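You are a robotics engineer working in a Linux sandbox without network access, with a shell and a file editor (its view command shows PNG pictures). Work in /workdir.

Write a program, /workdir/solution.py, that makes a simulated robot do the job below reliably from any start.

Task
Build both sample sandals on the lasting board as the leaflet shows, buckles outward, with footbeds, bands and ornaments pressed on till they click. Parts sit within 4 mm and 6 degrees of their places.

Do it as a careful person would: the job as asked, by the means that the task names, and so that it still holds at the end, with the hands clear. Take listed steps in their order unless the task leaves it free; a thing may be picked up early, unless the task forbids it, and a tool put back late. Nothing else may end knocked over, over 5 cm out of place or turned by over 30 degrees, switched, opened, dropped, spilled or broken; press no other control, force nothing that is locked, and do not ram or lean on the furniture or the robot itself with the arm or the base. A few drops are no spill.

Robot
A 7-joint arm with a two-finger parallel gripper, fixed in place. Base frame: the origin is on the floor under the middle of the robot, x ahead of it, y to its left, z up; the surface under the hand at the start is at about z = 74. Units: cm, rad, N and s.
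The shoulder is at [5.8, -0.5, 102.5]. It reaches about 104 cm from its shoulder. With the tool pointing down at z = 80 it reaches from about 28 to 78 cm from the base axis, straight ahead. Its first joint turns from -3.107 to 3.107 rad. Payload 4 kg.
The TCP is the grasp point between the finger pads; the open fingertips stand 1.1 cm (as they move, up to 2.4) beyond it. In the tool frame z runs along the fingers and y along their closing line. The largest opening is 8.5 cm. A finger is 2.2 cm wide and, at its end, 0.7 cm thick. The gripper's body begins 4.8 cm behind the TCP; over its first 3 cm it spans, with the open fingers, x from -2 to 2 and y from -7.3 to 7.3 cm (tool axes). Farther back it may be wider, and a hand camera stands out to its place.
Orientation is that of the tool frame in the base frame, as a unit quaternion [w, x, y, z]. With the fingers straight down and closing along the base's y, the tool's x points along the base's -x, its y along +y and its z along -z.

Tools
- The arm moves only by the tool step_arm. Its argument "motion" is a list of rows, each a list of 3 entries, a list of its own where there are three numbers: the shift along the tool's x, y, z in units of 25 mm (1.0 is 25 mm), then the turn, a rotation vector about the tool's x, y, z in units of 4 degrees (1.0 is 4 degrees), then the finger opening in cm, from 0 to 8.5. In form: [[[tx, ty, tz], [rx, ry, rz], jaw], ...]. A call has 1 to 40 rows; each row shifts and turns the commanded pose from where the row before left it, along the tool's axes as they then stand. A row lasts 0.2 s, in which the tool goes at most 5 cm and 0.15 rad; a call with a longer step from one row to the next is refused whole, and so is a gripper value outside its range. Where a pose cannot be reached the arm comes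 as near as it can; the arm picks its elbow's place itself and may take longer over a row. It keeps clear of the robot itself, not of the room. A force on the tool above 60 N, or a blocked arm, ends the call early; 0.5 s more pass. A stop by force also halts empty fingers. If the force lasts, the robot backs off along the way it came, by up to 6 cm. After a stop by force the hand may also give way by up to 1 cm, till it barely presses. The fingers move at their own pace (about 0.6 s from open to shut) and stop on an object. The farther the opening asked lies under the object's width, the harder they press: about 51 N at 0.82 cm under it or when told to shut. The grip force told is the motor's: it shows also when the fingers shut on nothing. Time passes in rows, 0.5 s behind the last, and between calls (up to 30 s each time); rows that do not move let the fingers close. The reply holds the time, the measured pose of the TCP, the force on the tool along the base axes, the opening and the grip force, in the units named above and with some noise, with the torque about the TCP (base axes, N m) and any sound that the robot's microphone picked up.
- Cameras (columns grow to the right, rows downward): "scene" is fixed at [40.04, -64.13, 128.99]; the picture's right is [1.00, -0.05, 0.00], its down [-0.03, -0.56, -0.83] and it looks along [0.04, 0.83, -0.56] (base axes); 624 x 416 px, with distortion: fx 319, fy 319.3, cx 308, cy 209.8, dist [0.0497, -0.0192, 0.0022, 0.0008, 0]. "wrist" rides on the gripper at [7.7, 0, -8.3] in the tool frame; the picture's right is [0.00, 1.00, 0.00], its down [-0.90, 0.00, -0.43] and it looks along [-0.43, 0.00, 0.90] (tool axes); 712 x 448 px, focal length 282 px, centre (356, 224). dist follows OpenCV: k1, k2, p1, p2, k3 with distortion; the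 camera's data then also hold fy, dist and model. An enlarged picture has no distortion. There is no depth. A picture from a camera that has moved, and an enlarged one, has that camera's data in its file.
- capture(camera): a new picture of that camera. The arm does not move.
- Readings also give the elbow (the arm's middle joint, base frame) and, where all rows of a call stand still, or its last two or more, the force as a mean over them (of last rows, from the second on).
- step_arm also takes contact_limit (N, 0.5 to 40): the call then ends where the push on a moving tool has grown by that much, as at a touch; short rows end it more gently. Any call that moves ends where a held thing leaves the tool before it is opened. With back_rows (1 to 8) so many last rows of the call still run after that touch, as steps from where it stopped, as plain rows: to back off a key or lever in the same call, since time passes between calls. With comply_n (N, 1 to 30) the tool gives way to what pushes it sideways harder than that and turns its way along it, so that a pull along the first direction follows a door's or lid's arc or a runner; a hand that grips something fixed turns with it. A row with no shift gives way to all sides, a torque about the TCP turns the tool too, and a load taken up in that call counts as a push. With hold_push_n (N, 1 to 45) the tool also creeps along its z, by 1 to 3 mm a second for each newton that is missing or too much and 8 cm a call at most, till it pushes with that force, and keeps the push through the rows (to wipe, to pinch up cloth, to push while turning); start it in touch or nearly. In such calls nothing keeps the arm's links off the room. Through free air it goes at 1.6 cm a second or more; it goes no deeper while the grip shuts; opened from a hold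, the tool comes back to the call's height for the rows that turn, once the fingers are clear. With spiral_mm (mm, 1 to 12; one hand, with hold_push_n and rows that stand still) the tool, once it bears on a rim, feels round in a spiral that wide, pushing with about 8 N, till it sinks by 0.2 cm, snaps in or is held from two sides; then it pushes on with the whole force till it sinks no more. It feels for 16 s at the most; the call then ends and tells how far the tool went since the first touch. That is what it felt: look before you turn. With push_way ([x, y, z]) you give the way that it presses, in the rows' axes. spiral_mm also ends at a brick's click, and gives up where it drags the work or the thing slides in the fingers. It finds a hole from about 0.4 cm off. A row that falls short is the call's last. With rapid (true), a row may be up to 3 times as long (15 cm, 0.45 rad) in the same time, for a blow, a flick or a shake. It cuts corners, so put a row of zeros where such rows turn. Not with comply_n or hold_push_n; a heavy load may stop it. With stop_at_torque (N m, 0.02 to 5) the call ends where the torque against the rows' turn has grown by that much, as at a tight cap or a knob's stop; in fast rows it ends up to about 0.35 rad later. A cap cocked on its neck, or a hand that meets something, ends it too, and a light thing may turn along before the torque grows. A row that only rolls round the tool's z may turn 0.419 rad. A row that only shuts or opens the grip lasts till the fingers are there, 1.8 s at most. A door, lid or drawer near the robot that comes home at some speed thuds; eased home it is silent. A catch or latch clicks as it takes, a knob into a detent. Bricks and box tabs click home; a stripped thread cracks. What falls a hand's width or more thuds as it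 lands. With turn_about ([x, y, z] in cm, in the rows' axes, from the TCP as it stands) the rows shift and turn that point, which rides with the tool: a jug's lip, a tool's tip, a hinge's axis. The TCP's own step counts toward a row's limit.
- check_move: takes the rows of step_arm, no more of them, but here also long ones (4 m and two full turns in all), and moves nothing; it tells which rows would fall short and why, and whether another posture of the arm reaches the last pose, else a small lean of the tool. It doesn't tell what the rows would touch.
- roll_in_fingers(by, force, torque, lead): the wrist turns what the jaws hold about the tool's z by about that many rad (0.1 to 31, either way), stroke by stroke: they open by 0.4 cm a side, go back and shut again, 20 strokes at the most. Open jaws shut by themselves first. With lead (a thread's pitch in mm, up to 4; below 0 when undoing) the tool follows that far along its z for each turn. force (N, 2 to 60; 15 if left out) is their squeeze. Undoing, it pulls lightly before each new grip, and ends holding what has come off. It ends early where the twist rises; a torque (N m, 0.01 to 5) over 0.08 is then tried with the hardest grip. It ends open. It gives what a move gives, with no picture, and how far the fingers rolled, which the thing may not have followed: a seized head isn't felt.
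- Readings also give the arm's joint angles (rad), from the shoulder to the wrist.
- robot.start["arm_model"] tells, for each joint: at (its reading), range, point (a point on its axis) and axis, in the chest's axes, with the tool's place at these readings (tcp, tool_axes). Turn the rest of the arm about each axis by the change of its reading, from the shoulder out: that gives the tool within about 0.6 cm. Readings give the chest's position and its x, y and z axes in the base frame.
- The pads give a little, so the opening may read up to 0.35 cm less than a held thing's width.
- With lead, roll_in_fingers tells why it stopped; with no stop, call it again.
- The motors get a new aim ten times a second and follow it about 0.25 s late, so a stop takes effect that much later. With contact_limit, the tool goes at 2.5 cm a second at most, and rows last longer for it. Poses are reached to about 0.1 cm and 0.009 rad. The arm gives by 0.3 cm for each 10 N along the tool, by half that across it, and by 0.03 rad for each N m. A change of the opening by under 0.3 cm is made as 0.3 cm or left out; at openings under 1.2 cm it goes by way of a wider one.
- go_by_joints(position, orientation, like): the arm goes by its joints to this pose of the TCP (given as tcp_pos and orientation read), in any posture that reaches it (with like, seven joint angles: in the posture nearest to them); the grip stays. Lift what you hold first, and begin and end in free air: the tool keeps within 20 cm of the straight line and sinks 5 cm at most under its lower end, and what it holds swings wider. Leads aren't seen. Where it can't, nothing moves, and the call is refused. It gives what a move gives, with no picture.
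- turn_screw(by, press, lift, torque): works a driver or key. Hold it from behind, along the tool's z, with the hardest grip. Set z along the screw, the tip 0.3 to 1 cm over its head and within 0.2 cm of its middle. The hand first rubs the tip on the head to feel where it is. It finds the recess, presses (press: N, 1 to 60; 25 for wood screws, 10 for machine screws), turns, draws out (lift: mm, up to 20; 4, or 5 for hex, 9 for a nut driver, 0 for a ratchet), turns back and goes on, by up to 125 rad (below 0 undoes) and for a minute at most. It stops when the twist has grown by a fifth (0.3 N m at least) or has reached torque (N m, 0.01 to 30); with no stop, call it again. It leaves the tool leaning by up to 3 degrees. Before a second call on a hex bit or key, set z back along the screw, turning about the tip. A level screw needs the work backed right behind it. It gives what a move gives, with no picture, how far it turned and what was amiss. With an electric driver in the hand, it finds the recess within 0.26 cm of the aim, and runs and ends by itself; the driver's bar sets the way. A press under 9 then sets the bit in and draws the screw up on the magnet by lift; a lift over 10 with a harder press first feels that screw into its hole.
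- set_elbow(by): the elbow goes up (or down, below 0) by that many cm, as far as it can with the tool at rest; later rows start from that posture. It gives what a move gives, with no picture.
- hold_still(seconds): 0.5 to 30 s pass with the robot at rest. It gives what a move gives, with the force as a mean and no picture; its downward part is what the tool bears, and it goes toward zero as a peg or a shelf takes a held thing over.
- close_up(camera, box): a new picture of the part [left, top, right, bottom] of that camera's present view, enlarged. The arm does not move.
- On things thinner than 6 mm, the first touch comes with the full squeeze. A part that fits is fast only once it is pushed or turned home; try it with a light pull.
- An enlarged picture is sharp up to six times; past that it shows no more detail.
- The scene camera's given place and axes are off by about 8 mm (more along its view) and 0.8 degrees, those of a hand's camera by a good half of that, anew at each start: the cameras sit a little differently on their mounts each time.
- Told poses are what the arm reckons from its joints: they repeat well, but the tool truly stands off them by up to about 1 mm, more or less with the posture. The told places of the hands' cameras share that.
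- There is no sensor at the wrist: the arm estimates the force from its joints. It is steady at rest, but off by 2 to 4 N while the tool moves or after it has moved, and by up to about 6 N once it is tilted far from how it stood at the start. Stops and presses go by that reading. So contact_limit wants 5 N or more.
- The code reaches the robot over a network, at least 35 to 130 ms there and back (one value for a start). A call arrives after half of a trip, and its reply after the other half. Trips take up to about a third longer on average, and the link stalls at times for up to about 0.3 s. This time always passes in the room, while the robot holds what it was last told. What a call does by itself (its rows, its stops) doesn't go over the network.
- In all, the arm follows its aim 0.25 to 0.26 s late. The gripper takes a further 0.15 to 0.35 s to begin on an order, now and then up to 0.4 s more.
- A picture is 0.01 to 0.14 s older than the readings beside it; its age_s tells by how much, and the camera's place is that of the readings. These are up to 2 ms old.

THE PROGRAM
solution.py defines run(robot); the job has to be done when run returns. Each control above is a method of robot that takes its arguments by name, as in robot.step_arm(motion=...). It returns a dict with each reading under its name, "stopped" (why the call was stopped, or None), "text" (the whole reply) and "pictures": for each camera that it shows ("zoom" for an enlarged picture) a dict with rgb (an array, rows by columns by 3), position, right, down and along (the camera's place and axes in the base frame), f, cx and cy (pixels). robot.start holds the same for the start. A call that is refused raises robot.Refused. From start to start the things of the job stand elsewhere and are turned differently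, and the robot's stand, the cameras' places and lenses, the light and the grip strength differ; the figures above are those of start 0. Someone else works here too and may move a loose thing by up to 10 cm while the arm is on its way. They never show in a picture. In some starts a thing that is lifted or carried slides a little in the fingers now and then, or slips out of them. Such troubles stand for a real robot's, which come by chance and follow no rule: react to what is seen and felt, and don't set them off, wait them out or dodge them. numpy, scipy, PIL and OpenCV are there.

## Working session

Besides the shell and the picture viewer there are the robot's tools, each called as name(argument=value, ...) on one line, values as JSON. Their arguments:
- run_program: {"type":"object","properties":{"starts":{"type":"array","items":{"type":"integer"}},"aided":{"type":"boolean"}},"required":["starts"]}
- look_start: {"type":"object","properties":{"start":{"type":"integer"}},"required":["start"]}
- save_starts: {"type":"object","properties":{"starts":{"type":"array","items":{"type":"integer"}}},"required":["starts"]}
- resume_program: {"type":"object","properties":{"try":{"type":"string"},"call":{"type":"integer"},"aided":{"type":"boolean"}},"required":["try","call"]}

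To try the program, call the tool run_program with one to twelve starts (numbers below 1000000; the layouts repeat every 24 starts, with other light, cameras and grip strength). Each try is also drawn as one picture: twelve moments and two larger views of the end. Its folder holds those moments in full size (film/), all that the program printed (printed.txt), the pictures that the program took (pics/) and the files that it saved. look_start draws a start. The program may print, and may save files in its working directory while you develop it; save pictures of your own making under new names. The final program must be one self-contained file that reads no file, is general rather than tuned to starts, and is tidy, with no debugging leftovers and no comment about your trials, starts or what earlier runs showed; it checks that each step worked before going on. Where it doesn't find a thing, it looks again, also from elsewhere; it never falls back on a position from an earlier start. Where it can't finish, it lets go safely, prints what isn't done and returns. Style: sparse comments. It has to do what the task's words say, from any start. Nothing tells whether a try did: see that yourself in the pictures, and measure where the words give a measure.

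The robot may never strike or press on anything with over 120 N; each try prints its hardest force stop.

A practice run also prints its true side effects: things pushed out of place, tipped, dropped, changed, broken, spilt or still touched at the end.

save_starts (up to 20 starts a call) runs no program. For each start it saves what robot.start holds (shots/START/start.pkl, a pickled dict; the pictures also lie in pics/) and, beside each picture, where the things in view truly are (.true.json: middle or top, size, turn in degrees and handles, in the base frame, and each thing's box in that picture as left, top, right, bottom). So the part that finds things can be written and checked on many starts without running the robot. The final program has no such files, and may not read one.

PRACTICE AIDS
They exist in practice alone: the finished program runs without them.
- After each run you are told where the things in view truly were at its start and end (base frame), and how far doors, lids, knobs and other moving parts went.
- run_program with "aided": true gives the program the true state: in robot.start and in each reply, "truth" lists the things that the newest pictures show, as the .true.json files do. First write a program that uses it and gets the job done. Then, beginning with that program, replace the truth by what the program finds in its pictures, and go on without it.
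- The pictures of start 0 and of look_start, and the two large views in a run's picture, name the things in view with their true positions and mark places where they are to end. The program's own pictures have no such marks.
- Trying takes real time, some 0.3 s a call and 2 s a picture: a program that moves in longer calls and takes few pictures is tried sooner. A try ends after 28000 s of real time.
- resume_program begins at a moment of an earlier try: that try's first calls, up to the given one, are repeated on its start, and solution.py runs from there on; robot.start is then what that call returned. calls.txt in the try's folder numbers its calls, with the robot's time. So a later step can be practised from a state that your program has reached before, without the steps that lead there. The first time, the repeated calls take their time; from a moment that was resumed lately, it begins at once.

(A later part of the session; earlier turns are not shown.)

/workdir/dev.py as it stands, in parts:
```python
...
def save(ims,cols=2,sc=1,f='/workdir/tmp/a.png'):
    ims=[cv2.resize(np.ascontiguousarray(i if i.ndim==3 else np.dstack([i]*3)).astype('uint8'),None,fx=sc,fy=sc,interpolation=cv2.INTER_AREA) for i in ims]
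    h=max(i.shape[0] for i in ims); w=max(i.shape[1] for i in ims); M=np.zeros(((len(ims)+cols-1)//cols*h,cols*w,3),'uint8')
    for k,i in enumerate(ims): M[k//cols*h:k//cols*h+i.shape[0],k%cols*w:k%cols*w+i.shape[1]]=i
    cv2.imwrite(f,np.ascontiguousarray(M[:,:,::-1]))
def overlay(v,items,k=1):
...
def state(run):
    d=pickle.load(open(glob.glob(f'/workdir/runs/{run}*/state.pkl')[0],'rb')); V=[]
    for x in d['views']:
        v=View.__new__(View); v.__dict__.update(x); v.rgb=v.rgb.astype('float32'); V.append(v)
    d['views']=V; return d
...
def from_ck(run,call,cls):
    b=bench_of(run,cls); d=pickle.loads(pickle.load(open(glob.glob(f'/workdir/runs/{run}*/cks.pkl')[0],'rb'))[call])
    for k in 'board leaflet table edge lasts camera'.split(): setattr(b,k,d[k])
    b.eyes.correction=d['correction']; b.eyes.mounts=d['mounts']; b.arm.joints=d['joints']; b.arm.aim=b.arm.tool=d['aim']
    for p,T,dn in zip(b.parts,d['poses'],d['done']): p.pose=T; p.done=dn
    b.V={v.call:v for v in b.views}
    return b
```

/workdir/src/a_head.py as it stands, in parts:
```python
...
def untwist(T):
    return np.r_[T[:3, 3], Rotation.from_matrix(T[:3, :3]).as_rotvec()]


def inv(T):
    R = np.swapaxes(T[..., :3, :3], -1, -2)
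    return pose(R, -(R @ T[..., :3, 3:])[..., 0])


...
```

```bash
cd /workdir && cat src/k_work.py; cat tmp/dbg.py tmp/x7.py; cat dev.py; cat resume.py lg.sh sl.sh
```

```text
# ---------------------------------------------------------------- building

TRIES = 14
SQUEEZE = 1.0
GUIDE_FORCE, FULL_FORCE = 16.0, 48.0


def padded(points, margin=1.0):
    return (points[:, None] + grid((-margin, margin), (-margin, margin), (0,))).reshape(-1, 3)


class Builder(Bench):
    """Puts the parts on, one by one."""

    def seat(self, part):
        return (part.base.pose if part.base else self.board) @ part.seat

    def miss(self, part):
        """How far the part is from its seat at most: sideways, and in height."""
        here = apply(part.pose, part.points)
        errors = [np.abs(here - apply(self.seat(part) @ turned, part.points)) for turned in part.symmetries]
        return min((np.linalg.norm(error[:, :2], axis=1).max(), error[:, 2].max()) for error in errors)

    def around(self, part):
        """The parts already on the same sandal, which may hide this one."""
        return [(other.shape, other.pose) for other in self.parts if other.done and other is not part]

    def add(self, part):
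        for _ in range(TRIES):
            try:
                if self.in_hand is not None:
                    self.put_aside()
                if part.pose is None:
                    self.find(part)
                self.advance(part)
            except Trouble as trouble:
                print(f'{part.name}: {trouble}')
                log('TROUBLE', trouble)  #DEV
                self.regain_balance()
            checkpoint(self, part.name)  #DEV
            if part.done:
                return
        raise Trouble(f'the {part.name} would not go on')

    def regain_balance(self):
        """After a trouble: notes whether the part is still in the hand, and draws the hand up."""
        if self.in_hand is not None and self.arm.gap < self.arm.jaw + 0.15:
            self.in_hand.pose = self.in_hand = None
        if self.arm.tool[2, 3] < TABLE + 16:
            self.arm.glide(shift(z=3) @ self.arm.aim)

    def find(self, part):
        self.arm.grip(OPEN)
        near = self.arm.tool[:3, 3] * [1, 1, 0] + TABLE * Z
        with contextlib.suppress(Trouble):
            self.search([self.look_at(patch(shift(*near), (-18, 18), (-18, 18)), 42)])
        if part.pose is None:
            self.search([self.overview(across) for across in (-38, 0, 38)])
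        if part.pose is None:
            for other in self.parts:
                other.pose = other.pose if other.done else None
            raise Trouble('it was not found')

    def advance(self, part):
        """Brings the part one move nearer to its seat."""
        sideways, height = self.miss(part)
        if sideways < 0.5 and height < 0.9 and part.presses < 3:
            return self.press_home(part)
        if sideways < 0.3 and height < 0.25:
            part.done = True
            return print(f'{part.name}: it sits home, but no click was heard')
        room, without = self.room(), self.room(part)
        final = free_costs(without, part, self.seat(part), 2.0)[part.twins].min(0)
        here = free_costs(room, part, part.pose)
        direct = (here + final).min()
        log('advance', part.name, show(part.pose), 'direct', round(direct, 2), 'here', round(here.min(), 2), 'final', round(final.min(), 2))  #DEV
        if np.isinf(here).all() or (part.kind in THICKNESS and direct > final.min() + 1.5):
            worst = min(direct - 0.7, final.min() + 2.5) if np.isfinite(here).any() else np.inf
            for costs in (final, np.zeros(len(final))):
                drag = plan_drag(room, without, part, costs, self.edge, worst)
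                if drag is not None:
                    return self.drag(part, *drag)
                if np.isfinite(here).any():
                    break
        grasp, place = plan_transfer(without, part, here, final, self.edge)
        self.pick(part, grasp)
        if place is None:
            self.mount(part)
        else:
            self.put_down(place)

    def sight(self, part):
        """Makes sure from close by that a resting part is where it was last seen, and measures it anew."""
        view = self.eyes.look(padded(apply(part.pose, part.points), 1.5))
        expected, part.pose = part.pose, None
        for play, angle in ((0.6, 0.1), (1.8, 0.35)):
            place, share = fit_level([view], part.shape, expected, play, angle, self.around(part))
            log('sight', show(expected), show(place), round(share, 2))  #DEV
            if share > 0.62:
                part.pose = buckle_righted(view, part, place)
                return np.linalg.norm(apply(part.pose, part.points) - apply(expected, part.points), axis=1).max()
        raise Trouble('it is not where it was')

    def drag(self, part, tool, way, place):
        log('drag', show(tool), way.round(1), show(place))  #DEV
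        arm = self.arm
        arm.grip(PRESS_GAP)
        self.go(shift(z=3) @ tool)
        if self.sight(part) > 0.8:
            return
        arm.move(shift(z=0.5) @ tool)
        arm.touch(shift(z=-0.5) @ tool)
        arm.move(shift(z=-0.15) @ arm.aim)
        part.pose = None
        arm.move(shift(*way) @ arm.aim, step=0.6)
        arm.move(shift(z=3.5) @ arm.aim)
        self.find(part)

    def pick(self, part, choice):
        arm, grasp, width = self.arm, part.grasps[choice], part.widths[choice]
        log('pick', grasp[:3, 3].round(2), 'width', round(width, 2), 'lean', np.degrees(np.arctan2((part.pose @ grasp)[2, 0], -(part.pose @ grasp)[2, 2])).round())  #DEV
        arm.grip(opening(width))
        self.go(shift(z=RISE) @ part.pose @ grasp)
        moved, goal = self.sight(part), part.pose @ grasp
        if moved > 3 or moved > 0.5 and not self.room().allows(goal[None], arm.jaw, over=-0.1)[0]:
            raise Trouble('it lies otherwise than was thought')
        arm.move(shift(z=RISE - 1) @ goal)
        arm.touch(goal, step=0.4)
        if arm.tool[2, 3] > goal[2, 3] + 0.35:
            raise Trouble('the fingers came down on something')
        arm.grip(width - SQUEEZE)
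        if not -0.9 < arm.gap - width < 0.6:
            part.pose = None
            arm.grip(opening(width))
            raise Trouble('the fingers missed it')
        held = inv(arm.tool) @ part.pose
        self.in_hand, self.width = part, width
        self.held = shift(y=-(held @ grasp)[1, 3]) @ held
        self.came_from = part.pose
        arm.move(shift(z=RISE) @ arm.aim, step=1.5)

    def weigh_up(self, view):
        """Measures how the part sits in the fingers."""
        part, best = self.in_hand, (None, 0)
        squeezed = (self.arm.gap - 0.16) / self.width if part.kind == 'outsole' else 1
        shape, frame = part.shape.squeezed(self.held, squeezed), inv(self.held) @ shift(z=fingertip(self.width) - 0.5)
        for spread in ([0.3, 0.2, 0.2, 0.01, 0.015, 0.015], [1.0, 0.15, 0.7, 0.02, 0.25, 0.04]):
            best = max(best, fit([view], shape, view.tool @ self.held, spread, frame), key=lambda found: found[1])
            log('in hand', tw(inv(view.tool) @ best[0] @ inv(self.held)), round(best[1], 2))  #DEV
            if best[1] > 0.8:
                break
        if best[1] < 0.5:
            raise Trouble('it has slid in the fingers')
        self.held = inv(view.tool) @ best[0]
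        if buckle_righted(view, part, best[0]) is not best[0]:
            raise Trouble('its buckle is on the other side')

    def let_go(self):
        part, arm = self.in_hand, self.arm
        part.pose, self.in_hand = arm.tool @ self.held, None
        arm.grip(opening(self.width))
        arm.move(shift(z=RISE) @ arm.aim)

    def put_down(self, place):
        part, arm = self.in_hand, self.arm
        log('put down', show(place))  #DEV
        self.go(shift(z=4) @ place @ inv(self.held))
        self.weigh_up(self.eyes.look(padded(apply(arm.tool @ self.held, part.points))))
        goal = place @ inv(self.held)
        arm.move(shift(z=2.5) @ goal)
        arm.move(shift(z=0.6) @ goal)
        arm.touch(shift(z=-0.15) @ goal)
        self.let_go()
        part.pose = place

    def put_aside(self):
        """Gets the hand empty, however the part sits in it."""
        goal = self.came_from @ inv(self.held)
        self.go(shift(z=4) @ goal)
        self.arm.touch(shift(z=-0.2) @ goal, step=0.3)
        part = self.in_hand
        self.let_go()
        part.pose = None

    def hover(self, part):
        """Holds the part beside and above its seat; returns which way round it will go on."""
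        room, seat = self.room(), self.seat(part)
        goals = seat @ part.symmetries @ inv(self.held)
        joints, slack = joints_for(goals)
        costs = (np.arccos(np.clip(-goals[:, 2, 2], -1, 1)) ** 2 + 4 * np.maximum(0.25 - slack, 0)
                 + 0.03 * np.abs(joints - self.arm.joints).max(1))
        for k in np.argsort(costs):
            if not room.allows(goals[k][None], opening(self.width), over=-0.25)[0]:
                continue
            if part.kind in THICKNESS:
                offsets = [seat[:3, 1] * way * 7.5 for way in (-part.side, part.side)]
            else:
                offsets = [-unit(goals[k][:3, 0] * [1, 1, 0]) * back for back in (3, 2, 1, 0)]
            for offset, height in itertools.product(offsets, part.depth + np.array([3, 4.5, 2])):
                tools = np.array([shift(*offset * share + height * Z) for share in (0, 0.5, 1)]) @ goals[k]
                if room.allows(tools, self.arm.gap, self.load(), over=0.3).all():
                    self.go(tools[-1])
                    return part.symmetries[k], height
        raise Trouble('it cannot be put on as it is held')

    def sight_base(self, part, view):
        """Measures the base in the same picture as the held part, so that the camera's errors cancel."""
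        base = part.base if part.base and part.base.base else None
        shape, expected = (base.shape, base.pose) if base else (self.board_shape, self.board)
        others = [(part.shape, view.tool @ self.held), *self.around(base)]
        place, share = fit([view], shape, expected, [0.5, 0.5, 0.1, 0.005, 0.005, 0.02], shift(*shape.points.mean(0)), others)
        log('base', show(expected), tw(inv(expected) @ place), round(share, 2))  #DEV
        if share < 0.45:
            raise Trouble('its base is not where it was')
        for other in self.parts:
            if other.done and (base is None or other.side == part.side):
                other.pose = place @ inv(expected) @ other.pose
        if base is None:
            self.board = place

    def mount(self, part):
        arm, clicks = self.arm, self.arm.clicks
        for nudge in ((0, 0), (0, 0), (0.13, 0), (-0.13, 0), (0, 0.13), (0, -0.13)):
            turned, height = self.hover(part)
            view = self.eyes.look(padded(np.vstack([apply(T, part.points) for T in (arm.tool @ self.held, self.seat(part))]), 1.5))
            self.weigh_up(view)
            self.sight_base(part, view)
            goal = self.seat(part) @ shift(*nudge) @ turned @ inv(self.held)
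            arm.move(shift(z=height) @ goal)
            arm.move(shift(z=part.depth + 0.4) @ goal, rest=1)
            log('off goal', tw(inv(shift(z=part.depth + 0.4) @ goal) @ arm.tool))  #DEV
            arm.touch(shift(z=-0.2) @ goal)
            log('touched', (arm.tool - goal)[:3, 3].round(2))  #DEV
            if part.base and arm.clicks == clicks and arm.tool[2, 3] > goal[2, 3] + 0.3:
                arm.press(GUIDE_FORCE, goal[2, 3] + 0.15)
                log('guided', (arm.tool - goal)[:3, 3].round(2))  #DEV
            if arm.clicks > clicks or arm.tool[2, 3] < goal[2, 3] + 0.42:
                break
            arm.move(shift(z=height) @ goal, step=0.6)
        else:
            raise Trouble('it does not go in')
        if part.clicks and arm.clicks == clicks:
            arm.press(FULL_FORCE, goal[2, 3] - 0.3)
            log('pressed', (arm.tool - goal)[:3, 3].round(2))  #DEV
        part.clicked, part.presses = arm.clicks > clicks, 0
        self.let_go()
        self.inspect(part)

    def inspect(self, part):
        """Measures a part that has just been put on."""
        view = self.eyes.look(padded(apply(part.pose, part.points)))
        expected, others, best = part.pose, self.around(part), (None, 0)
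        frame = shift(*part.shape.points.mean(0))
        for spread, search in (([0.1, 0.1, 0.15, 0.01, 0.01, 0.01], False), ([0.5, 0.5, 0.15, 0.01, 0.01, 0.05], True)):
            best = max(best, fit([view], part.shape, expected, spread, frame, others, search), key=lambda found: found[1])
            log('inspect', tw(inv(self.seat(part)) @ best[0]), round(best[1], 2))  #DEV
            if best[1] > 0.75:
                break
        part.pose = best[0] if best[1] > 0.55 else expected if part.clicked else None
        if part.pose is None:
            raise Trouble('it is not on its seat')
        sideways, height = self.miss(part)
        log('miss', round(sideways, 2), round(height, 2), part.clicked)  #DEV
        part.done = part.clicked or (not part.clicks and sideways < 0.35 and height < 0.3)

    def press_home(self, part):
        """Presses on top of a part that sits on its seat."""
        arm, clicks = self.arm, self.arm.clicks
        point, along = apply(part.pose, part.top), heading(self.seat(part)[:, 0])
        tool = first_allowed(self.room(part), fingertip_poses(point, [along, along + np.pi]), PRESS_GAP, [0 * Z, RISE * Z])
        if tool is None:
            raise Trouble('its top cannot be reached')
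        arm.grip(PRESS_GAP)
        self.go(shift(z=3) @ tool)
        arm.move(shift(z=0.7) @ tool, rest=1)
        arm.touch(shift(z=-0.5) @ tool)
        if arm.clicks == clicks:
            arm.press(FULL_FORCE + 3 * part.presses if part.clicks else GUIDE_FORCE, tool[2, 3] - 1.5)
        part.presses += 1
        part.clicked = arm.clicks > clicks
        arm.move(shift(z=RISE) @ tool)
        arm.grip(OPEN)
        self.inspect(part)


import pickle, base64, time as _time
VIEWS, CALLS, LAST, LOG = [], [0], [0], open('log.txt', 'w')
def log(*a):
    print(f'[{CALLS[0]}]', *a, file=LOG, flush=True)
def show(T):
    return 'None' if T is None else f'({T[0,3]:.2f},{T[1,3]:.2f},{T[2,3]:.2f} y{np.degrees(heading(T[:,1])):.1f} t{np.degrees(np.arccos(min(1,T[2,2]))):.1f})'
def tw(T):
    v = untwist(T); return '[%.2f %.2f %.2f | %.1f %.1f %.1f]' % (*v[:3], *np.degrees(v[3:]))
class Proxy:
    def __init__(s, robot):
        s.r, s.start, s.Refused = robot, robot.start, robot.Refused
    def __getattr__(s, name):
        def call(**k):
            if name == 'go_by_joints': log('    swing', np.round(LAST[0], 2).tolist(), '->', np.round(k['like'], 2).tolist(), np.round(k['position'], 1).tolist())
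            try: out = getattr(s.r, name)(**k)
            except s.r.Refused as e:
                log(name, 'REFUSED', e); raise
            CALLS[0] += 1
            LAST[0] = out.get('joint angles', LAST[0])
            if name in ('step_arm', 'hold_still') or out['stopped']:
                extra = [l for l in out['text'].split('\n') if l.split(':')[0] not in ('time','tcp_pos','orientation','contact_force','moment','finger_gap','finger_force','joint angles','elbow','chest position','chest axes')]
                log('   ', name, len(k.get('motion', [])), {a: (np.round(b, 2).tolist()) for a, b in k.items() if a not in ('motion','like','position','orientation')} or '', out['tcp_pos'], 'F', out['contact_force'], 'gap', out['finger_gap'], out['finger_force'], out['stopped'] or '', *extra)
            return out
        return call
_look = Eyes.look
def look(self, points=None):
    v = _look(self, points); v.call = CALLS[0]; log('view', len(VIEWS)); VIEWS.append(v); return v
Eyes.look = look
def brief(b):
    return dict(board=b.board, leaflet=b.leaflet, table=b.table, edge=b.edge, lasts=b.lasts, camera=b.camera, correction=b.eyes.correction, mounts=b.eyes.mounts,
                poses=[p.pose for p in b.parts], done=[p.done for p in b.parts], joints=b.arm.joints, aim=b.arm.aim, jaw=b.arm.jaw, call=CALLS[0])
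def dump(b, name='state.pkl'):
    pickle.dump(dict(brief(b), views=[dict(v.__dict__, rgb=v.rgb.round().astype(np.uint8)) for v in VIEWS]), open(name, 'wb'))
CKS = {}
def checkpoint(b, why=''):
    CKS[CALLS[0]] = pickle.dumps(brief(b)); pickle.dump(CKS, open('cks.pkl', 'wb')); log('CHECKPOINT', why)
def begin(robot, cls):
    r = Proxy(robot)
    if 'RESUME' not in globals(): return cls(r)
    d = pickle.loads(base64.b64decode(RESUME)); CALLS[0] = d['call']
    r.start = dict(r.hold_still(seconds=0.5), pictures=r.capture(camera='wrist')['pictures']); r.start['pictures']['scene'] = dict(position=d['camera'])
    b = cls(r)
    for k in 'board leaflet table edge lasts'.split(): setattr(b, k, d[k])
    b.eyes.correction, b.eyes.mounts, b.arm.aim, b.arm.jaw = d['correction'], d['mounts'], d['aim'], d['jaw']
    for p, T, dn in zip(b.parts, d['poses'], d['done']): p.pose, p.done = T, dn
    return b
def run(robot):
    t = _time.time(); b = begin(robot, Builder)
    try:
        if b.edge is None:
            b.get_bearings(); checkpoint(b, 'survey')
        for part in b.parts:
            if not part.done: b.add(part)
        print('ALL DONE')
    except Trouble as e: print('GAVE UP', e)
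    finally: dump(b); print(len(VIEWS), 'views', CALLS, round(_time.time() - t), 's cpu', round(_time.process_time()))
import json,glob,os,sys,pickle,time,numpy as np,cv2
for f in sorted(glob.glob('/workdir/src/*.py')): exec(compile(open(f).read(),f,'exec'))
np.set_printoptions(precision=3,suppress=True,linewidth=160)
def save(ims,cols=2,sc=1,f='/workdir/tmp/a.png'):
    ims=[cv2.resize(np.ascontiguousarray(i if i.ndim==3 else np.dstack([i]*3)).astype('uint8'),None,fx=sc,fy=sc,interpolation=cv2.INTER_AREA) for i in ims]
    h=max(i.shape[0] for i in ims); w=max(i.shape[1] for i in ims); M=np.zeros(((len(ims)+cols-1)//cols*h,cols*w,3),'uint8')
    for k,i in enumerate(ims): M[k//cols*h:k//cols*h+i.shape[0],k%cols*w:k%cols*w+i.shape[1]]=i
    cv2.imwrite(f,np.ascontiguousarray(M[:,:,::-1]))
def overlay(v,items,k=1):
    im=cv2.resize(np.ascontiguousarray((255*(np.clip(v.rgb,0,255)/255.)**.75).astype('uint8')),None,fx=k,fy=k,interpolation=cv2.INTER_CUBIC)
    for it in items:
        shape,T=it[:2]
        try: e=Edges(v,shape,T,.1,it[2] if len(it)>2 else ())
        except Trouble: continue
        t,w=e.found(np.zeros(len(e.index)),1.5); hit=(np.abs(t)<max(1.2,.04*e.scale))&(w>.03)
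        for p,h in zip(e.pixels,hit): cv2.circle(im,tuple(np.round((p*k-.5)*16).astype(int)),16,(0,255,0) if h else (255,0,255),-1,cv2.LINE_AA,4)
    return im
from dev_kin import CAM
def loadview(run,n,E=np.eye(4),gap=8.5):
    f=[x for x in glob.glob(f'/workdir/runs/{run}*/pics/{n:03d}_*.png') if 'scene' not in x][0]
    c=json.load(open(f[:-3]+'json')); c['rgb']=cv2.imread(f)[:,:,::-1]
    return View(c,told_camera(c)@inv(CAM),E,gap)
def state(run):
    d=pickle.load(open(glob.glob(f'/workdir/runs/{run}*/state.pkl')[0],'rb')); V=[]
    for x in d['views']:
        v=View.__new__(View); v.__dict__.update(x); v.rgb=v.rgb.astype('float32'); V.append(v)
    d['views']=V; return d
class Fake:
    class Refused(Exception): pass
    def __init__(s,n): s.start=pickle.load(open(f'/workdir/shots/{n%24}/start.pkl','rb'))
def bench_of(run,cls=None):
    d=state(run); n=int(glob.glob(f'/workdir/runs/{run}*')[0].split('start')[1]); b=(cls or Bench)(Fake(n))
    for k in 'board leaflet table edge lasts camera'.split(): setattr(b,k,d[k])
    b.eyes.correction=d['correction']; b.eyes.mounts=d['mounts']; b.arm.joints=d['joints']
    for p,T,dn in zip(b.parts,d['poses'],d['done']): p.pose=T; p.done=dn
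    b.views=d['views']; b.n=n
    if b.lasts and np.shape(b.lasts[0])!=(4,4): b.map_table(b.views[1:4])
    return b
def truth(n):
    T={}
    for c in ['scene','wrist']:
        for t in json.load(open(f'/workdir/shots/{n%24}/pics/000_{c}.true.json'))['things']: T[(t['name'],tuple(t['centre']))]=t
    return list(T.values())
def check(b):
    out=[]
    for p in b.parts:
        if p.pose is None: out.append(p.name+' LOST'); continue
        c=apply(p.pose,(p.points.min(0)+p.points.max(0))/2)
        ts=[t for t in truth(b.n) if (p.name==t['name'] if p.kind in THICKNESS else p.kind in t['name'])]
        if not ts: out.append(p.name+' ?'); continue
        t=min(ts,key=lambda t:np.linalg.norm(c-t['centre'])); per=360 if p.kind in THICKNESS else 180 if p.kind in BANDS else 45 if p.kind=='flower' else 1e-3
        dy=(np.degrees(heading(p.pose[:,1]))-t['yaw']+per/2)%per-per/2; e=c-t['centre']
        out.append(f"{p.side:+d}{p.kind[:3]}({e[0]:.1f},{e[1]:.1f},{dy:.0f})")
    return ' '.join(out)
def log(*a): pass
def show(T): return ''
def tw(T): return ''
def checkpoint(*a): pass
def from_ck(run,call,cls):
    b=bench_of(run,cls); d=pickle.loads(pickle.load(open(glob.glob(f'/workdir/runs/{run}*/cks.pkl')[0],'rb'))[call])
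    for k in 'board leaflet table edge lasts camera'.split(): setattr(b,k,d[k])
    b.eyes.correction=d['correction']; b.eyes.mounts=d['mounts']; b.arm.joints=d['joints']; b.arm.aim=b.arm.tool=d['aim']
    for p,T,dn in zip(b.parts,d['poses'],d['done']): p.pose=T; p.done=dn
    b.V={v.call:v for v in b.views}
    return b
import sys,pickle,glob,base64
# resume.py RUN CALL -> tmp/res.py
c=pickle.load(open(glob.glob(f'/workdir/runs/{sys.argv[1]}*/cks.pkl')[0],'rb'))
open('/workdir/tmp/res.py','w').write(f'\nRESUME = {base64.b64encode(c[int(sys.argv[2])])!r}\n')
#!/bin/bash
cat /workdir/runs/$1*/log.txt | sed 's/joints allow[^]]*\]//; s/mean force: \[[^]]*\]//; s/; the commanded pose now lies.*got//; s/the force on the tool changed by as much as was asked/TOUCH/; s/np.float64//g; s/contact_limit/cl/; s/    step_arm/ s/'
#!/bin/bash
# sl.sh RUN [from] [to]: short log
./lg.sh $1 | grep -v '^\[[0-9]*\]  s \|view \|swing' | awk -v a=${2:-0} -v b=${3:-99999} '{n=substr($1,2)+0; if(n>=a&&n<=b)print}' | cut -c1-170
```

```bash
cd /workdir && cat > tmp/m1.py <<'EOF'
exec(open('/workdir/dev.py').read())
for run in ['023_start1','023_start2','023_start3','023_start4']:
    d=state(run); V=d['views']; M=d['mounts'][1:]
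    n=min(len(V),len(M)); 
    cams=np.array([v.told for v in V[:n]]); M=np.array(M[:n]); tools=cams@inv(M)
    # model: cam_t = tool_t + R Mt + d
    A=np.concatenate([tools[:,:3,:3],np.broadcast_to(np.eye(3),(n,3,3))],2).reshape(-1,6); y=(cams[:,:3,3]-tools[:,:3,3]).ravel()
    x=np.linalg.lstsq(A,y,rcond=None)[0]; r=(y-A@x).reshape(-1,3)
    print(run,n,'Mt',x[:3],'d',x[3:],'res',r.std(0),np.abs(r).max(0),'raw',M[:,:3,3].std(0))
    rot=np.array([untwist(inv(M[0])@m)[3:] for m in M]); print('  rot std deg',np.degrees(rot.std(0)),np.degrees(np.abs(rot-rot.mean(0)).max(0)))
    print('  corr',untwist(d['correction']))
EOF
python3 tmp/m1.py; cat runs/023_start1/pics/$(ls runs/023_start1/pics | grep json | sed -n 20p)
```

```text
023_start1 81 Mt [ 7.686  0.001 -8.305] d [ 0.003  0.081 -0.057] res [0.022 0.017 0.028] [0.096 0.062 0.121] raw [0.04  0.064 0.033]
  rot std deg [0.062 0.072 0.048] [0.169 0.226 0.136]
  corr [-0.188  0.484 -0.312 -0.008  0.003  0.001]
023_start2 113 Mt [ 7.686  0.006 -8.305] d [ 0.071  0.08  -0.07 ] res [0.023 0.028 0.027] [0.076 0.111 0.09 ] raw [0.057 0.085 0.033]
  rot std deg [0.093 0.067 0.056] [0.276 0.158 0.154]
  corr [ 0.422  0.027  0.061  0.001 -0.005 -0.   ]
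023_start3 168 Mt [ 7.688  0.002 -8.305] d [ 0.085  0.039 -0.061] res [0.018 0.018 0.023] [0.047 0.056 0.112] raw [0.056 0.07  0.032]
  rot std deg [0.063 0.06  0.052] [0.157 0.192 0.137]
  corr [-0.213 -0.17   0.521  0.     0.002  0.006]
023_start4 96 Mt [ 7.687  0.003 -8.312] d [ 0.013  0.084 -0.062] res [0.02  0.02  0.024] [0.057 0.053 0.088] raw [0.037 0.064 0.029]
  rot std deg [0.088 0.078 0.054] [0.204 0.166 0.125]
  corr [-0.151 -0.419 -0.582  0.003  0.    -0.004]
{"position": [68.37, -39.49, 101.95], "right": [0.5011, -0.8654, 0.0042], "down": [-0.8624, -0.4997, -0.0817], "along": [0.0727, 0.0374, -0.9966], "f": 717.1, "cx": 357.3, "cy": 236.7, "age_s": 0.048}
```

```bash
cd /workdir && grep -h 'off goal' runs/023_start[1234]/log.txt | awk '{print $4,$5,$6,$8,$9,$10}' | tr -d '[]' | python3 -c "
import sys,numpy as np
a=np.loadtxt(sys.stdin); print(len(a),a.mean(0).round(3),a.std(0).round(3),np.abs(a).max(0))"; ./sl.sh 023_start2 | grep -v 'in hand\|sight\|advance\|pick\|buckle\|CHECK' | head -150
```

```text
69 [-0.    -0.003  0.012 -0.006 -0.016 -0.006] [0.033 0.032 0.029 0.108 0.125 0.161] [0.07 0.07 0.1  0.3  0.3  0.3 ]
[47] base (61.95,23.05,74.00 y89.9 t0.1) [0.02 -0.04 0.01 | -0.0 0.0 -0.1] 0.9
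[49] off goal [0.01 0.03 0.00 | -0.1 0.1 0.1]
[50] touched [ 0.05 -0.02  0.06]
[53] inspect [0.07 0.03 0.04 | 0.2 -0.2 -0.2] 0.65
[53] inspect [0.15 0.13 0.05 | 0.2 -0.1 -0.0] 0.84
[53] miss 0.2 0.08 False
[62] base (61.97,23.01,74.01 y89.9 t0.1) [-0.04 0.00 0.01 | 0.0 0.0 0.0] 0.95
[64] off goal [-0.04 -0.04 0.02 | -0.1 0.1 -0.1]
[65] touched [ 0.02 -0.01 -0.01]
[68] inspect [0.03 0.01 -0.04 | 0.2 -0.1 -0.2] 0.58
[68] inspect [0.04 0.15 -0.07 | 0.1 -0.0 0.2] 0.93
[68] miss 0.18 0.07 False
[77] base (61.93,23.01,74.02 y89.9 t0.1) [-0.03 0.03 -0.05 | 0.0 0.0 -0.0] 0.98
[79] off goal [-0.07 -0.07 0.04 | 0.0 -0.1 -0.1]
[80] touched [-0.04 -0.    1.24]
[83] guided [-0.05 -0.02 -0.01]
[86] inspect [-0.04 0.02 -0.00 | -0.0 -0.0 0.1] 0.98
[86] miss 0.06 0.01 False
[95] base (61.90,23.04,73.97 y89.9 t0.1) [0.06 -0.04 0.06 | 0.0 -0.1 0.0] 0.83
[97] off goal [-0.01 0.03 0.02 | -0.1 0.0 0.1]
[98] touched [ 0.03 -0.04  1.23]
[101] guided [-0.01 -0.02  0.16]
[104] inspect [0.03 0.05 0.12 | 0.1 0.1 -0.3] 0.95
[104] miss 0.1 0.14 False
[104] drag (72.98,-21.00,77.47 y162.6 t180.0) [-0.9  4.9  0. ] (74.41,-19.94,74.00 y-149.2 t0.0)
[124] base (62.06,17.94,76.46 y89.9 t0.3) [-0.00 0.05 0.00 | -0.0 -0.0 -0.1] 0.81
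[126] off goal [-0.01 -0.01 -0.04 | 0.0 0.0 0.0]
[127] touched [-0.08 -0.07  0.17]
[131] pressed [-0.08 -0.08  0.05]
[134] inspect [0.01 -0.07 0.10 | -0.3 0.1 -0.0] 0.96
[134] miss 0.07 0.13 True
[134] drag (51.72,68.47,77.70 y-33.7 t159.0) [  2.4 -13.8   0. ] (54.29,59.06,74.00 y-2.8 t0.0)
[154] base (62.05,28.39,76.49 y89.8 t0.3) [0.11 0.10 -0.01 | -0.0 0.0 -0.1] 0.81
[156] off goal [-0.02 0.06 0.02 | -0.1 -0.0 -0.1]
[157] touched [-0.05 -0.08  0.22]
[162] pressed [-0.1  -0.11 -0.02]
[165] inspect [-0.02 -0.03 0.05 | 0.1 -0.1 -0.1] 0.99
[165] miss 0.06 0.07 True
[172] put down (60.55,-21.32,75.10 y105.0 t90.0)
[189] base (62.06,17.92,77.56 y89.9 t0.1) [-0.05 -0.02 -0.01 | 0.0 0.0 0.6] 0.36
[189] TROUBLE its base is not where it was
[211] base (62.06,17.92,77.56 y89.9 t0.1) [-0.10 0.04 -0.02 | 0.0 0.0 0.4] 0.43
[211] TROUBLE its base is not where it was
[233] base (62.06,17.92,77.56 y89.9 t0.1) [-0.11 0.01 -0.02 | 0.0 0.0 0.6] 0.37
[233] TROUBLE its base is not where it was
[253] go_by_joints REFUSED it found no way there; nothing moved
[256] base (62.06,17.92,77.56 y89.9 t0.1) [-0.06 0.03 -0.01 | 0.0 0.0 0.3] 0.36
[256] TROUBLE its base is not where it was
[276] go_by_joints REFUSED it found no way there; nothing moved
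[279] base (62.06,17.92,77.56 y89.9 t0.1) [-0.05 0.10 -0.04 | -0.0 0.0 0.3] 0.4
[279] TROUBLE its base is not where it was
[299] go_by_joints REFUSED it found no way there; nothing moved
[302] base (62.06,17.92,77.56 y89.9 t0.1) [-0.06 0.04 -0.00 | 0.0 0.0 0.3] 0.37
[302] TROUBLE its base is not where it was
[322] go_by_joints REFUSED it found no way there; nothing moved
[325] base (62.06,17.92,77.56 y89.9 t0.1) [-0.11 0.08 -0.04 | -0.0 0.0 0.3] 0.42
[325] TROUBLE its base is not where it was
[345] go_by_joints REFUSED it found no way there; nothing moved
[348] base (62.06,17.92,77.56 y89.9 t0.1) [-0.10 0.09 -0.03 | -0.0 0.0 0.3] 0.46
[350] off goal [-0.02 -0.01 0.03 | 0.2 -0.0 0.1]
[351] touched [ 0.05 -0.04 -0.09]
[355] pressed [ 0.02 -0.05 -0.21]
[358] inspect [-0.01 0.09 -0.20 | 0.0 -0.0 0.2] 0.96
[358] miss 0.09 0.2 True
[371] base (62.15,28.45,77.52 y89.6 t0.4) [-0.09 0.06 0.00 | -0.0 -0.0 -0.2] 0.96
[373] off goal [0.02 -0.03 0.00 | 0.1 -0.1 -0.1]
[374] touched [-0.   -0.1   0.06]
[379] pressed [ 0.06 -0.14 -0.24]
[382] inspect [0.11 -0.06 -0.23 | -0.2 0.1 179.8] 0.55
[382] inspect [0.03 -0.03 -0.13 | 0.1 0.6 179.8] 0.98
[382] miss 0.05 0.14 True
[390] put down (34.07,53.44,75.00 y75.0 t90.0)
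[410] base (61.97,18.01,77.53 y90.2 t0.1) [-0.03 -0.06 -0.02 | -0.0 -0.0 0.0] 0.87
[412] off goal [0.00 0.04 0.01 | 0.0 0.1 0.2]
[413] touched [0.07 0.01 0.06]
[417] pressed [ 0.09 -0.05 -0.26]
[420] inspect [-0.04 0.00 -0.11 | -0.2 -0.0 0.1] 0.82
[420] miss 0.05 0.12 True
[428] put down (61.07,-12.14,75.00 y-30.0 t90.0)
[447] base (62.06,28.51,77.52 y89.4 t0.4) [-0.02 -0.04 -0.02 | -0.0 0.0 0.0] 0.91
[449] off goal [-0.01 -0.02 -0.01 | -0.0 -0.0 0.1]
[450] touched [0.   0.03 0.67]
[454] guided [0.11 0.05 0.58]
[457] base (62.05,28.47,77.50 y89.4 t0.3) [0.03 0.00 0.04 | -0.0 -0.0 0.0] 0.92
[459] off goal [0.05 -0.02 -0.06 | -0.0 0.2 0.0]
[460] touched [-0.01 -0.03  0.55]
[462] guided [ 0.01 -0.08  0.03]
[465] pressed [ 0.05 -0.14 -0.09]
[468] inspect [0.06 -0.10 -0.16 | 0.1 -0.1 -0.0] 0.45
[468] inspect [-0.02 -0.02 -0.12 | -0.3 0.0 -0.1] 0.91
[468] miss 0.03 0.14 True
[477] base (61.94,17.95,77.51 y90.2 t0.1) [0.07 -0.05 0.01 | -0.0 0.0 -0.1] 0.95
[479] off goal [-0.01 0.04 0.05 | -0.0 0.1 -0.2]
[480] touched [0.07 0.   0.05]
[483] pressed [ 0.03 -0.03 -0.06]
[486] inspect [-0.11 -0.00 0.00 | -0.1 -0.0 -179.9] 0.88
[486] miss 0.12 0.0 True
[493] put down (40.83,55.17,75.00 y-135.0 t90.0)
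[510] base (62.07,28.47,77.55 y89.5 t0.3) [-0.04 -0.03 -0.01 | -0.0 0.0 -0.2] 0.89
[512] off goal [0.07 -0.04 0.01 | -0.1 -0.2 -0.0]
[513] touched [-0.   -0.02  0.66]
[516] guided [0.07 0.02 0.57]
[520] base (62.03,28.44,77.54 y89.3 t0.3) [-0.04 0.00 -0.01 | -0.0 0.1 0.0] 0.89
[522] off goal [0.06 0.06 0.03 | 0.1 -0.1 0.0]
[523] touched [-0.02  0.05  0.62]
[526] guided [0.07 0.1  0.61]
[530] base (61.99,28.45,77.53 y89.3 t0.3) [0.07 0.01 0.01 | -0.0 -0.0 -0.0] 0.9
[532] off goal [0.07 -0.02 0.03 | 0.2 0.1 -0.1]
[533] touched [-0.01  0.01  0.58]
[536] guided [0.04 0.03 0.56]
[540] base (62.07,28.46,77.54 y89.3 t0.2) [-0.02 -0.04 0.00 | -0.0 -0.0 -0.1] 0.9
[542] off goal [0.04 -0.06 -0.00 | 0.0 -0.2 -0.1]
[543] touched [0.03 0.03 0.62]
[546] guided [0.08 0.06 0.58]
[550] base (62.05,28.42,77.55 y89.2 t0.2) [-0.03 0.01 0.02 | -0.0 -0.0 0.1] 0.9
[552] off goal [0.04 -0.01 0.02 | 0.2 0.0 -0.1]
[553] touched [0.02 0.01 0.6 ]
[556] guided [0.06 0.02 0.59]
[560] base (62.02,28.44,77.56 y89.3 t0.2) [0.05 -0.01 -0.02 | -0.0 0.0 -0.1] 0.9
[562] off goal [0.03 -0.05 0.02 | 0.1 -0.1 -0.0]
[563] touched [ 0.02 -0.01  0.04]
[566] pressed [ 0.02  0.01 -0.1 ]
[569] inspect [0.00 -0.03 -0.12 | 0.0 -0.1 179.9] 0.96
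[569] miss 0.03 0.12 True
[579] base (63.22,17.62,77.73 y-89.7 t0.1) [-0.10 -0.08 0.05 | -0.0 0.0 -0.3] 0.95
[581] off goal [-0.06 0.03 0.04 | 0.0 -0.0 -0.2]
[582] touched [0.02 0.02 0.53]
[585] guided [-0.08 -0.07 -0.  ]
[588] inspect [0.03 0.01 0.09 | 0.0 0.1 -179.8] 0.99
[588] miss 0.03 0.09 True
[597] base (63.30,28.58,77.81 y-91.0 t0.2) [-0.04 0.08 0.01 | -0.0 0.0 0.1] 0.97
[599] off goal [-0.02 0.00 -0.02 | 0.1 -0.2 0.2]
[600] touched [0.07 0.03 0.52]
[603] guided [0.09 0.04 0.51]
[606] base (63.34,28.50,77.82 y-90.9 t0.2) [-0.01 0.03 0.00 | -0.0 0.0 -0.0] 0.97
[608] off goal [0.01 -0.01 0.05 | 0.1 -0.3 0.2]
[609] touched [0.   0.02 0.49]
[612] guided [-0.11 -0.11  0.01]
[615] inspect [0.04 0.04 0.05 | -0.2 -0.1 179.8] 0.99
[615] miss 0.06 0.06 True
[624] base (55.60,18.20,77.97 y89.8 t0.1) [-0.11 -0.11 -0.02 | 0.0 0.0 0.2] 0.96
[626] off goal [-0.01 -0.02 0.03 | 0.1 -0.1 0.3]
[627] touched [-0.05 -0.03  0.26]
[629] pressed [-0.12 -0.09 -0.12]
[632] inspect [-0.03 0.00 -0.11 | 0.1 0.2 -0.3] 0.99
[632] miss 0.04 0.11 True
[641] base (55.50,28.19,77.84 y-90.9 t0.3) [-0.03 0.08 0.05 | 0.0 -0.0 -0.2] 0.95
[643] off goal [0.01 0.01 0.01 | -0.1 0.0 -0.3]
[644] touched [-0.03 -0.04  0.36]
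[646] guided [-0.19 -0.01 -0.12]
```

```bash
cd /workdir && cat > tmp/m2.py <<'EOF'
exec(open('/workdir/dev.py').read())
b=from_ck('023_start2',165,Builder)
ims=[]
for c in (189,371,447,510):
    v=b.V[c]; ims.append(overlay(v,[(b.parts[4 if c==189 else 5].shape,b.parts[4 if c==189 else 5].pose)]))
save(ims,2)
EOF
python3 tmp/m2.py
```

```text
(no output)
```

View /workdir/tmp/a.png

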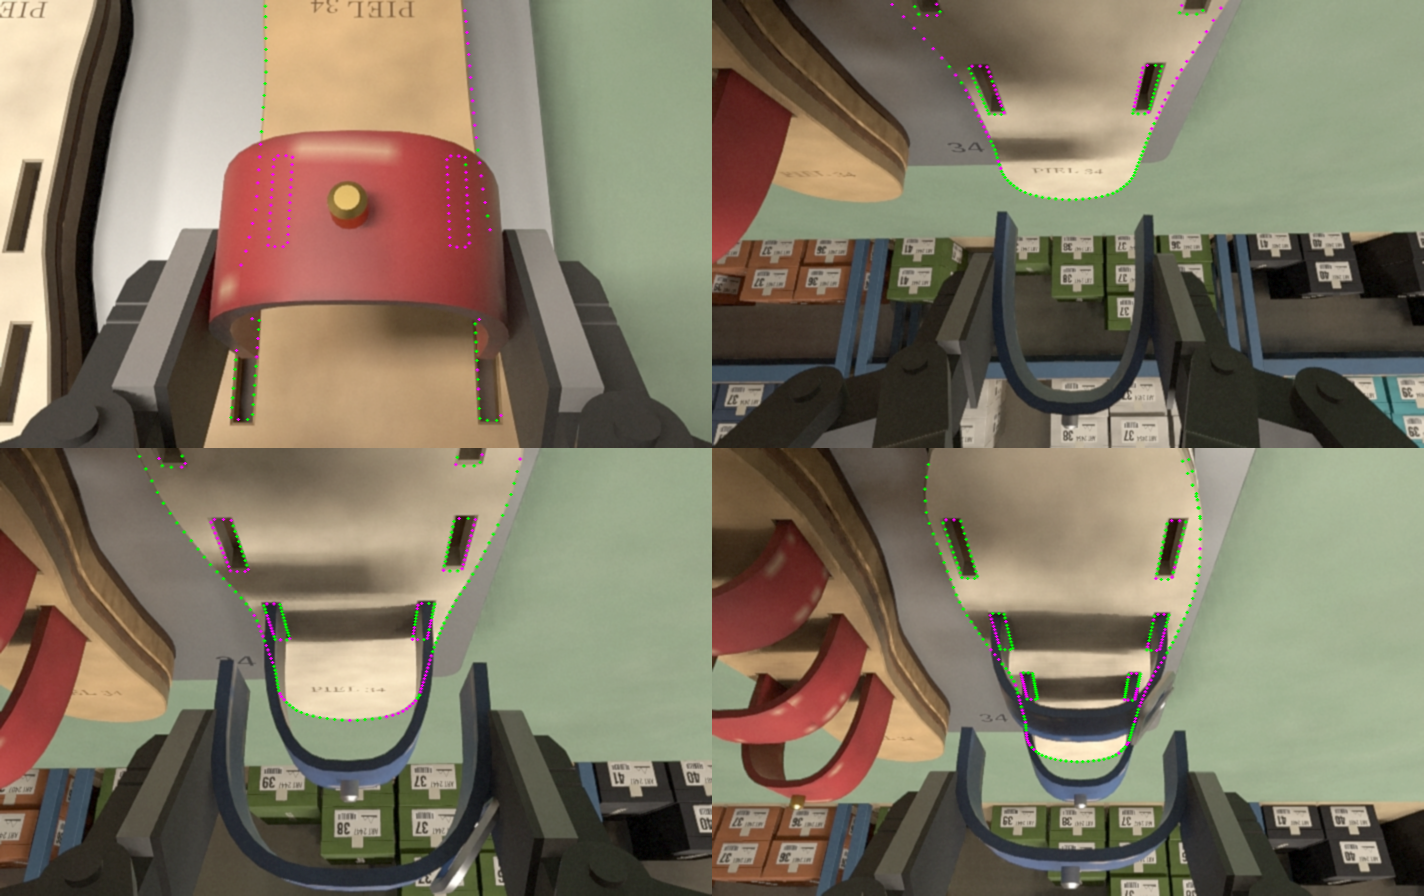

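```bash
cd /workdir && grep -n 'TROUBLE\|CHECKPOINT' runs/023_start3/log.txt | tail -32 | head -20 | cut -c1-100; ./lg.sh 023_start3 | grep -v 'swing\|view' | awk '/advance left concho/{f=1} f' | head -70 | cut -c1-190
```

```text
403:[271] CHECKPOINT left buckle band
460:[307] CHECKPOINT left buckle band
495:[329] CHECKPOINT right buckle band
525:[348] CHECKPOINT left toe band
634:[419] CHECKPOINT right toe band
666:[439] CHECKPOINT left concho
686:[456] TROUBLE it is not on its seat
687:[456] CHECKPOINT left concho
699:[467] TROUBLE it was not found
700:[467] CHECKPOINT left concho
717:[483] TROUBLE it was not found
718:[483] CHECKPOINT left concho
734:[498] TROUBLE it was not found
735:[498] CHECKPOINT left concho
754:[516] TROUBLE it was not found
755:[516] CHECKPOINT left concho
773:[533] TROUBLE it was not found
774:[533] CHECKPOINT left concho
793:[551] TROUBLE it was not found
794:[551] CHECKPOINT left concho
[419] advance left concho (18.91,-39.66,74.00 y89.8 t0.0) direct 0.0 here 0.0 final 0.0
[419] pick [0.   0.   2.58] width 2.4 lean -0.0
[420]  s 3  [33.21, -48.93, 87.12] F [-1.0, -1.1, -1.4] gap 3.75 0.0   
[422] sight (18.91,-39.66,74.00 y89.8 t0.0) (18.87,-39.65,74.00 y90.1 t0.0) 0.98
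[423]  s 1  [18.85, -39.65, 82.06] F [0.0, 0.2, -1.0] gap 3.75 0.1  
[424]  s 14 {'cl': 6} [18.86, -39.65, 76.62] F [0.0, -0.2, 0.1] gap 3.75 0.0  
[425]  s 3  [18.86, -39.66, 76.62] F [0.0, -0.1, -0.1] gap 2.36 37.8   
[426]  s 5  [18.87, -39.72, 83.13] F [-0.5, -0.3, -0.8] gap 2.36 38.0  
[428] in hand [-0.14 -0.05 -0.01 | -0.0 0.0 0.0] 0.98
[428] base (22.77,-58.28,77.78 y179.7 t0.4) [0.07 -0.06 -0.01 | -0.0 -0.0 -0.1] 0.91
[429]  s 2  [22.99, -58.29, 89.32] F [-0.7, 2.3, -1.4] gap 2.36 37.7  
[430]  s 3  [22.93, -58.27, 86.72] F [-0.5, 0.5, -1.8] gap 2.36 37.3  
[430] off goal [-0.00 -0.04 0.05 | -0.1 -0.0 -0.3]
[431]  s 8 {'cl': 6} [22.94, -58.31, 86.1] F [-0.8, 0.7, 0.1] gap 2.36 37.6 stopped in row 8: TOUCH
[431] touched [ 0.03 -0.01  0.27]
[432]  s 4  [22.95, -58.36, 86.1] F [-1.7, 3.1, 8.4] gap 2.36 37.3  
[433]  s 4  [22.97, -58.41, 86.06] F [-1.0, 3.0, 13.2] gap 2.36 37.7  
[434]  s 4  [23.14, -58.62, 85.63] F [0.1, 1.7, 15.7] gap 2.36 37.2  
[435]  s 4  [23.17, -58.66, 85.52] F [-0.5, 2.9, 19.8] gap 2.36 36.8  
[436]  s 2  [23.18, -58.68, 85.52] F [-1.7, 0.9, 0.4] gap 2.36 36.9  
[436] pressed [ 0.27 -0.38 -0.31]
[437]  s 3  [23.17, -58.66, 85.48] F [-1.9, 0.7, -2.2] gap 3.81 0.1   
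[438]  s 4  [23.14, -58.65, 91.94] F [-1.4, 0.9, -1.5] gap 3.81 0.2  
[439] inspect [-0.38 -0.23 -0.28 | 0.1 0.1 -59.8] 0.56
[439] inspect [-0.12 -0.15 -0.28 | 0.1 0.1 -59.7] 0.65
[439] miss 0.2 0.28 False
[439] CHECKPOINT left concho
[440]  s 3  [23.15, -58.66, 91.94] F [-1.3, 0.8, -1.2] gap 0.84 0.1   
[442]  s 3  [22.88, -58.33, 87.26] F [-2.3, 2.0, 4.2] gap 0.84 0.7  
[443]  s 9 {'cl': 6} [23.0, -58.41, 87.22] F [0.2, 0.3, 0.2] gap 0.84 0.2 stopped in row 6: TOUCH
[444]  s 4  [23.07, -58.52, 87.16] F [-0.4, -0.8, 6.6] gap 0.84 0.5  
[445]  s 4  [23.21, -58.72, 87.04] F [0.2, -1.1, 13.1] gap 0.84 0.6  
[446]  s 4  [23.31, -58.92, 86.87] F [0.1, -0.9, 18.7] gap 0.87 0.8  
[447]  s 4  [23.26, -58.98, 86.55] F [-3.5, 0.3, 22.8] gap 0.4 6.4  
[448]  s 3  [23.28, -59.07, 86.5] F [-3.5, 4.7, 31.9] gap 0.47 1.5  
[449]  s 3  [23.28, -59.07, 86.47] F [-3.4, 3.7, 34.7] gap 0.65 3.2  
[450]  s 4  [23.34, -59.18, 86.45] F [-2.1, 5.4, 41.9] gap 0.68 5.3  
[451]  s 4  [23.42, -59.21, 86.4] F [-3.5, 6.0, 48.6] gap 0.71 7.5  
[452]  s 2  [23.46, -59.24, 86.38] F [-3.3, 5.3, 51.4] gap 0.78 8.1  
[453]  s 5  [23.47, -59.23, 86.58] F [0.2, 1.7, -1.1] gap 0.87 0.1  
[454]  s 4  [23.0, -58.25, 93.04] F [0.3, 0.0, -1.0] gap 0.87 0.1  
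[455]  s 3  [22.99, -58.28, 93.04] F [0.8, 0.3, 0.1] gap 8.53 0.0   
[456] inspect [-0.12 -0.14 -0.28 | 0.1 0.1 -59.7] 0.17
[456] inspect [-0.39 -0.79 -0.28 | 0.1 0.1 -59.7] 0.34
[456] TROUBLE it is not on its seat
[456] CHECKPOINT left concho
[457]  s 3  [22.99, -58.28, 93.04] F [0.7, 0.3, 0.1] gap 8.53 0.0   
[467] TROUBLE it was not found
[467] CHECKPOINT left concho
[468]  s 3  [74.05, -41.7, 90.95] F [-1.3, -0.5, -1.4] gap 8.53 0.2   
[483] TROUBLE it was not found
[483] CHECKPOINT left concho
[484]  s 3  [8.37, -37.08, 93.76] F [0.8, 0.4, -3.7] gap 8.53 0.0   
[498] TROUBLE it was not found
[498] CHECKPOINT left concho
[499]  s 3  [51.09, -26.61, 93.71] F [-1.0, 2.6, -2.6] gap 8.53 0.0   
[516] TROUBLE it was not found
[516] CHECKPOINT left concho
[517]  s 3  [8.93, -38.62, 93.74] F [-1.6, -0.4, -3.2] gap 8.53 0.1   
[533] TROUBLE it was not found
[533] CHECKPOINT left concho
[534]  s 3  [72.98, -41.29, 90.95] F [-0.6, 1.0, -2.0] gap 8.53 0.1   
[551] TROUBLE it was not found
[551] CHECKPOINT left concho
[552]  s 3  [9.02, -38.68, 93.7] F [-0.3, 1.7, -2.7] gap 8.53 0.1   
[566] TROUBLE it was not found
[566] CHECKPOINT left concho
[567]  s 3  [51.14, -26.73, 93.78] F [-1.1, 1.7, -3.2] gap 8.53 0.0   
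[585] TROUBLE it was not found
[585] CHECKPOINT left concho
```

```bash
cd /workdir && cat > tmp/m2.py <<'EOF'
exec(open('/workdir/dev.py').read())
b=from_ck('023_start3',419,Builder)
ims=[overlay(b.V[c],[]) for c in (428,439,456)]
b=from_ck('023_start3',419,Builder)
v=b.V[428]; p=b.parts[6]
ims.append(overlay(v,[(p.shape,p.pose)]))
save(ims,2)
EOF
python3 tmp/m2.py
```

```text
(no output)
```

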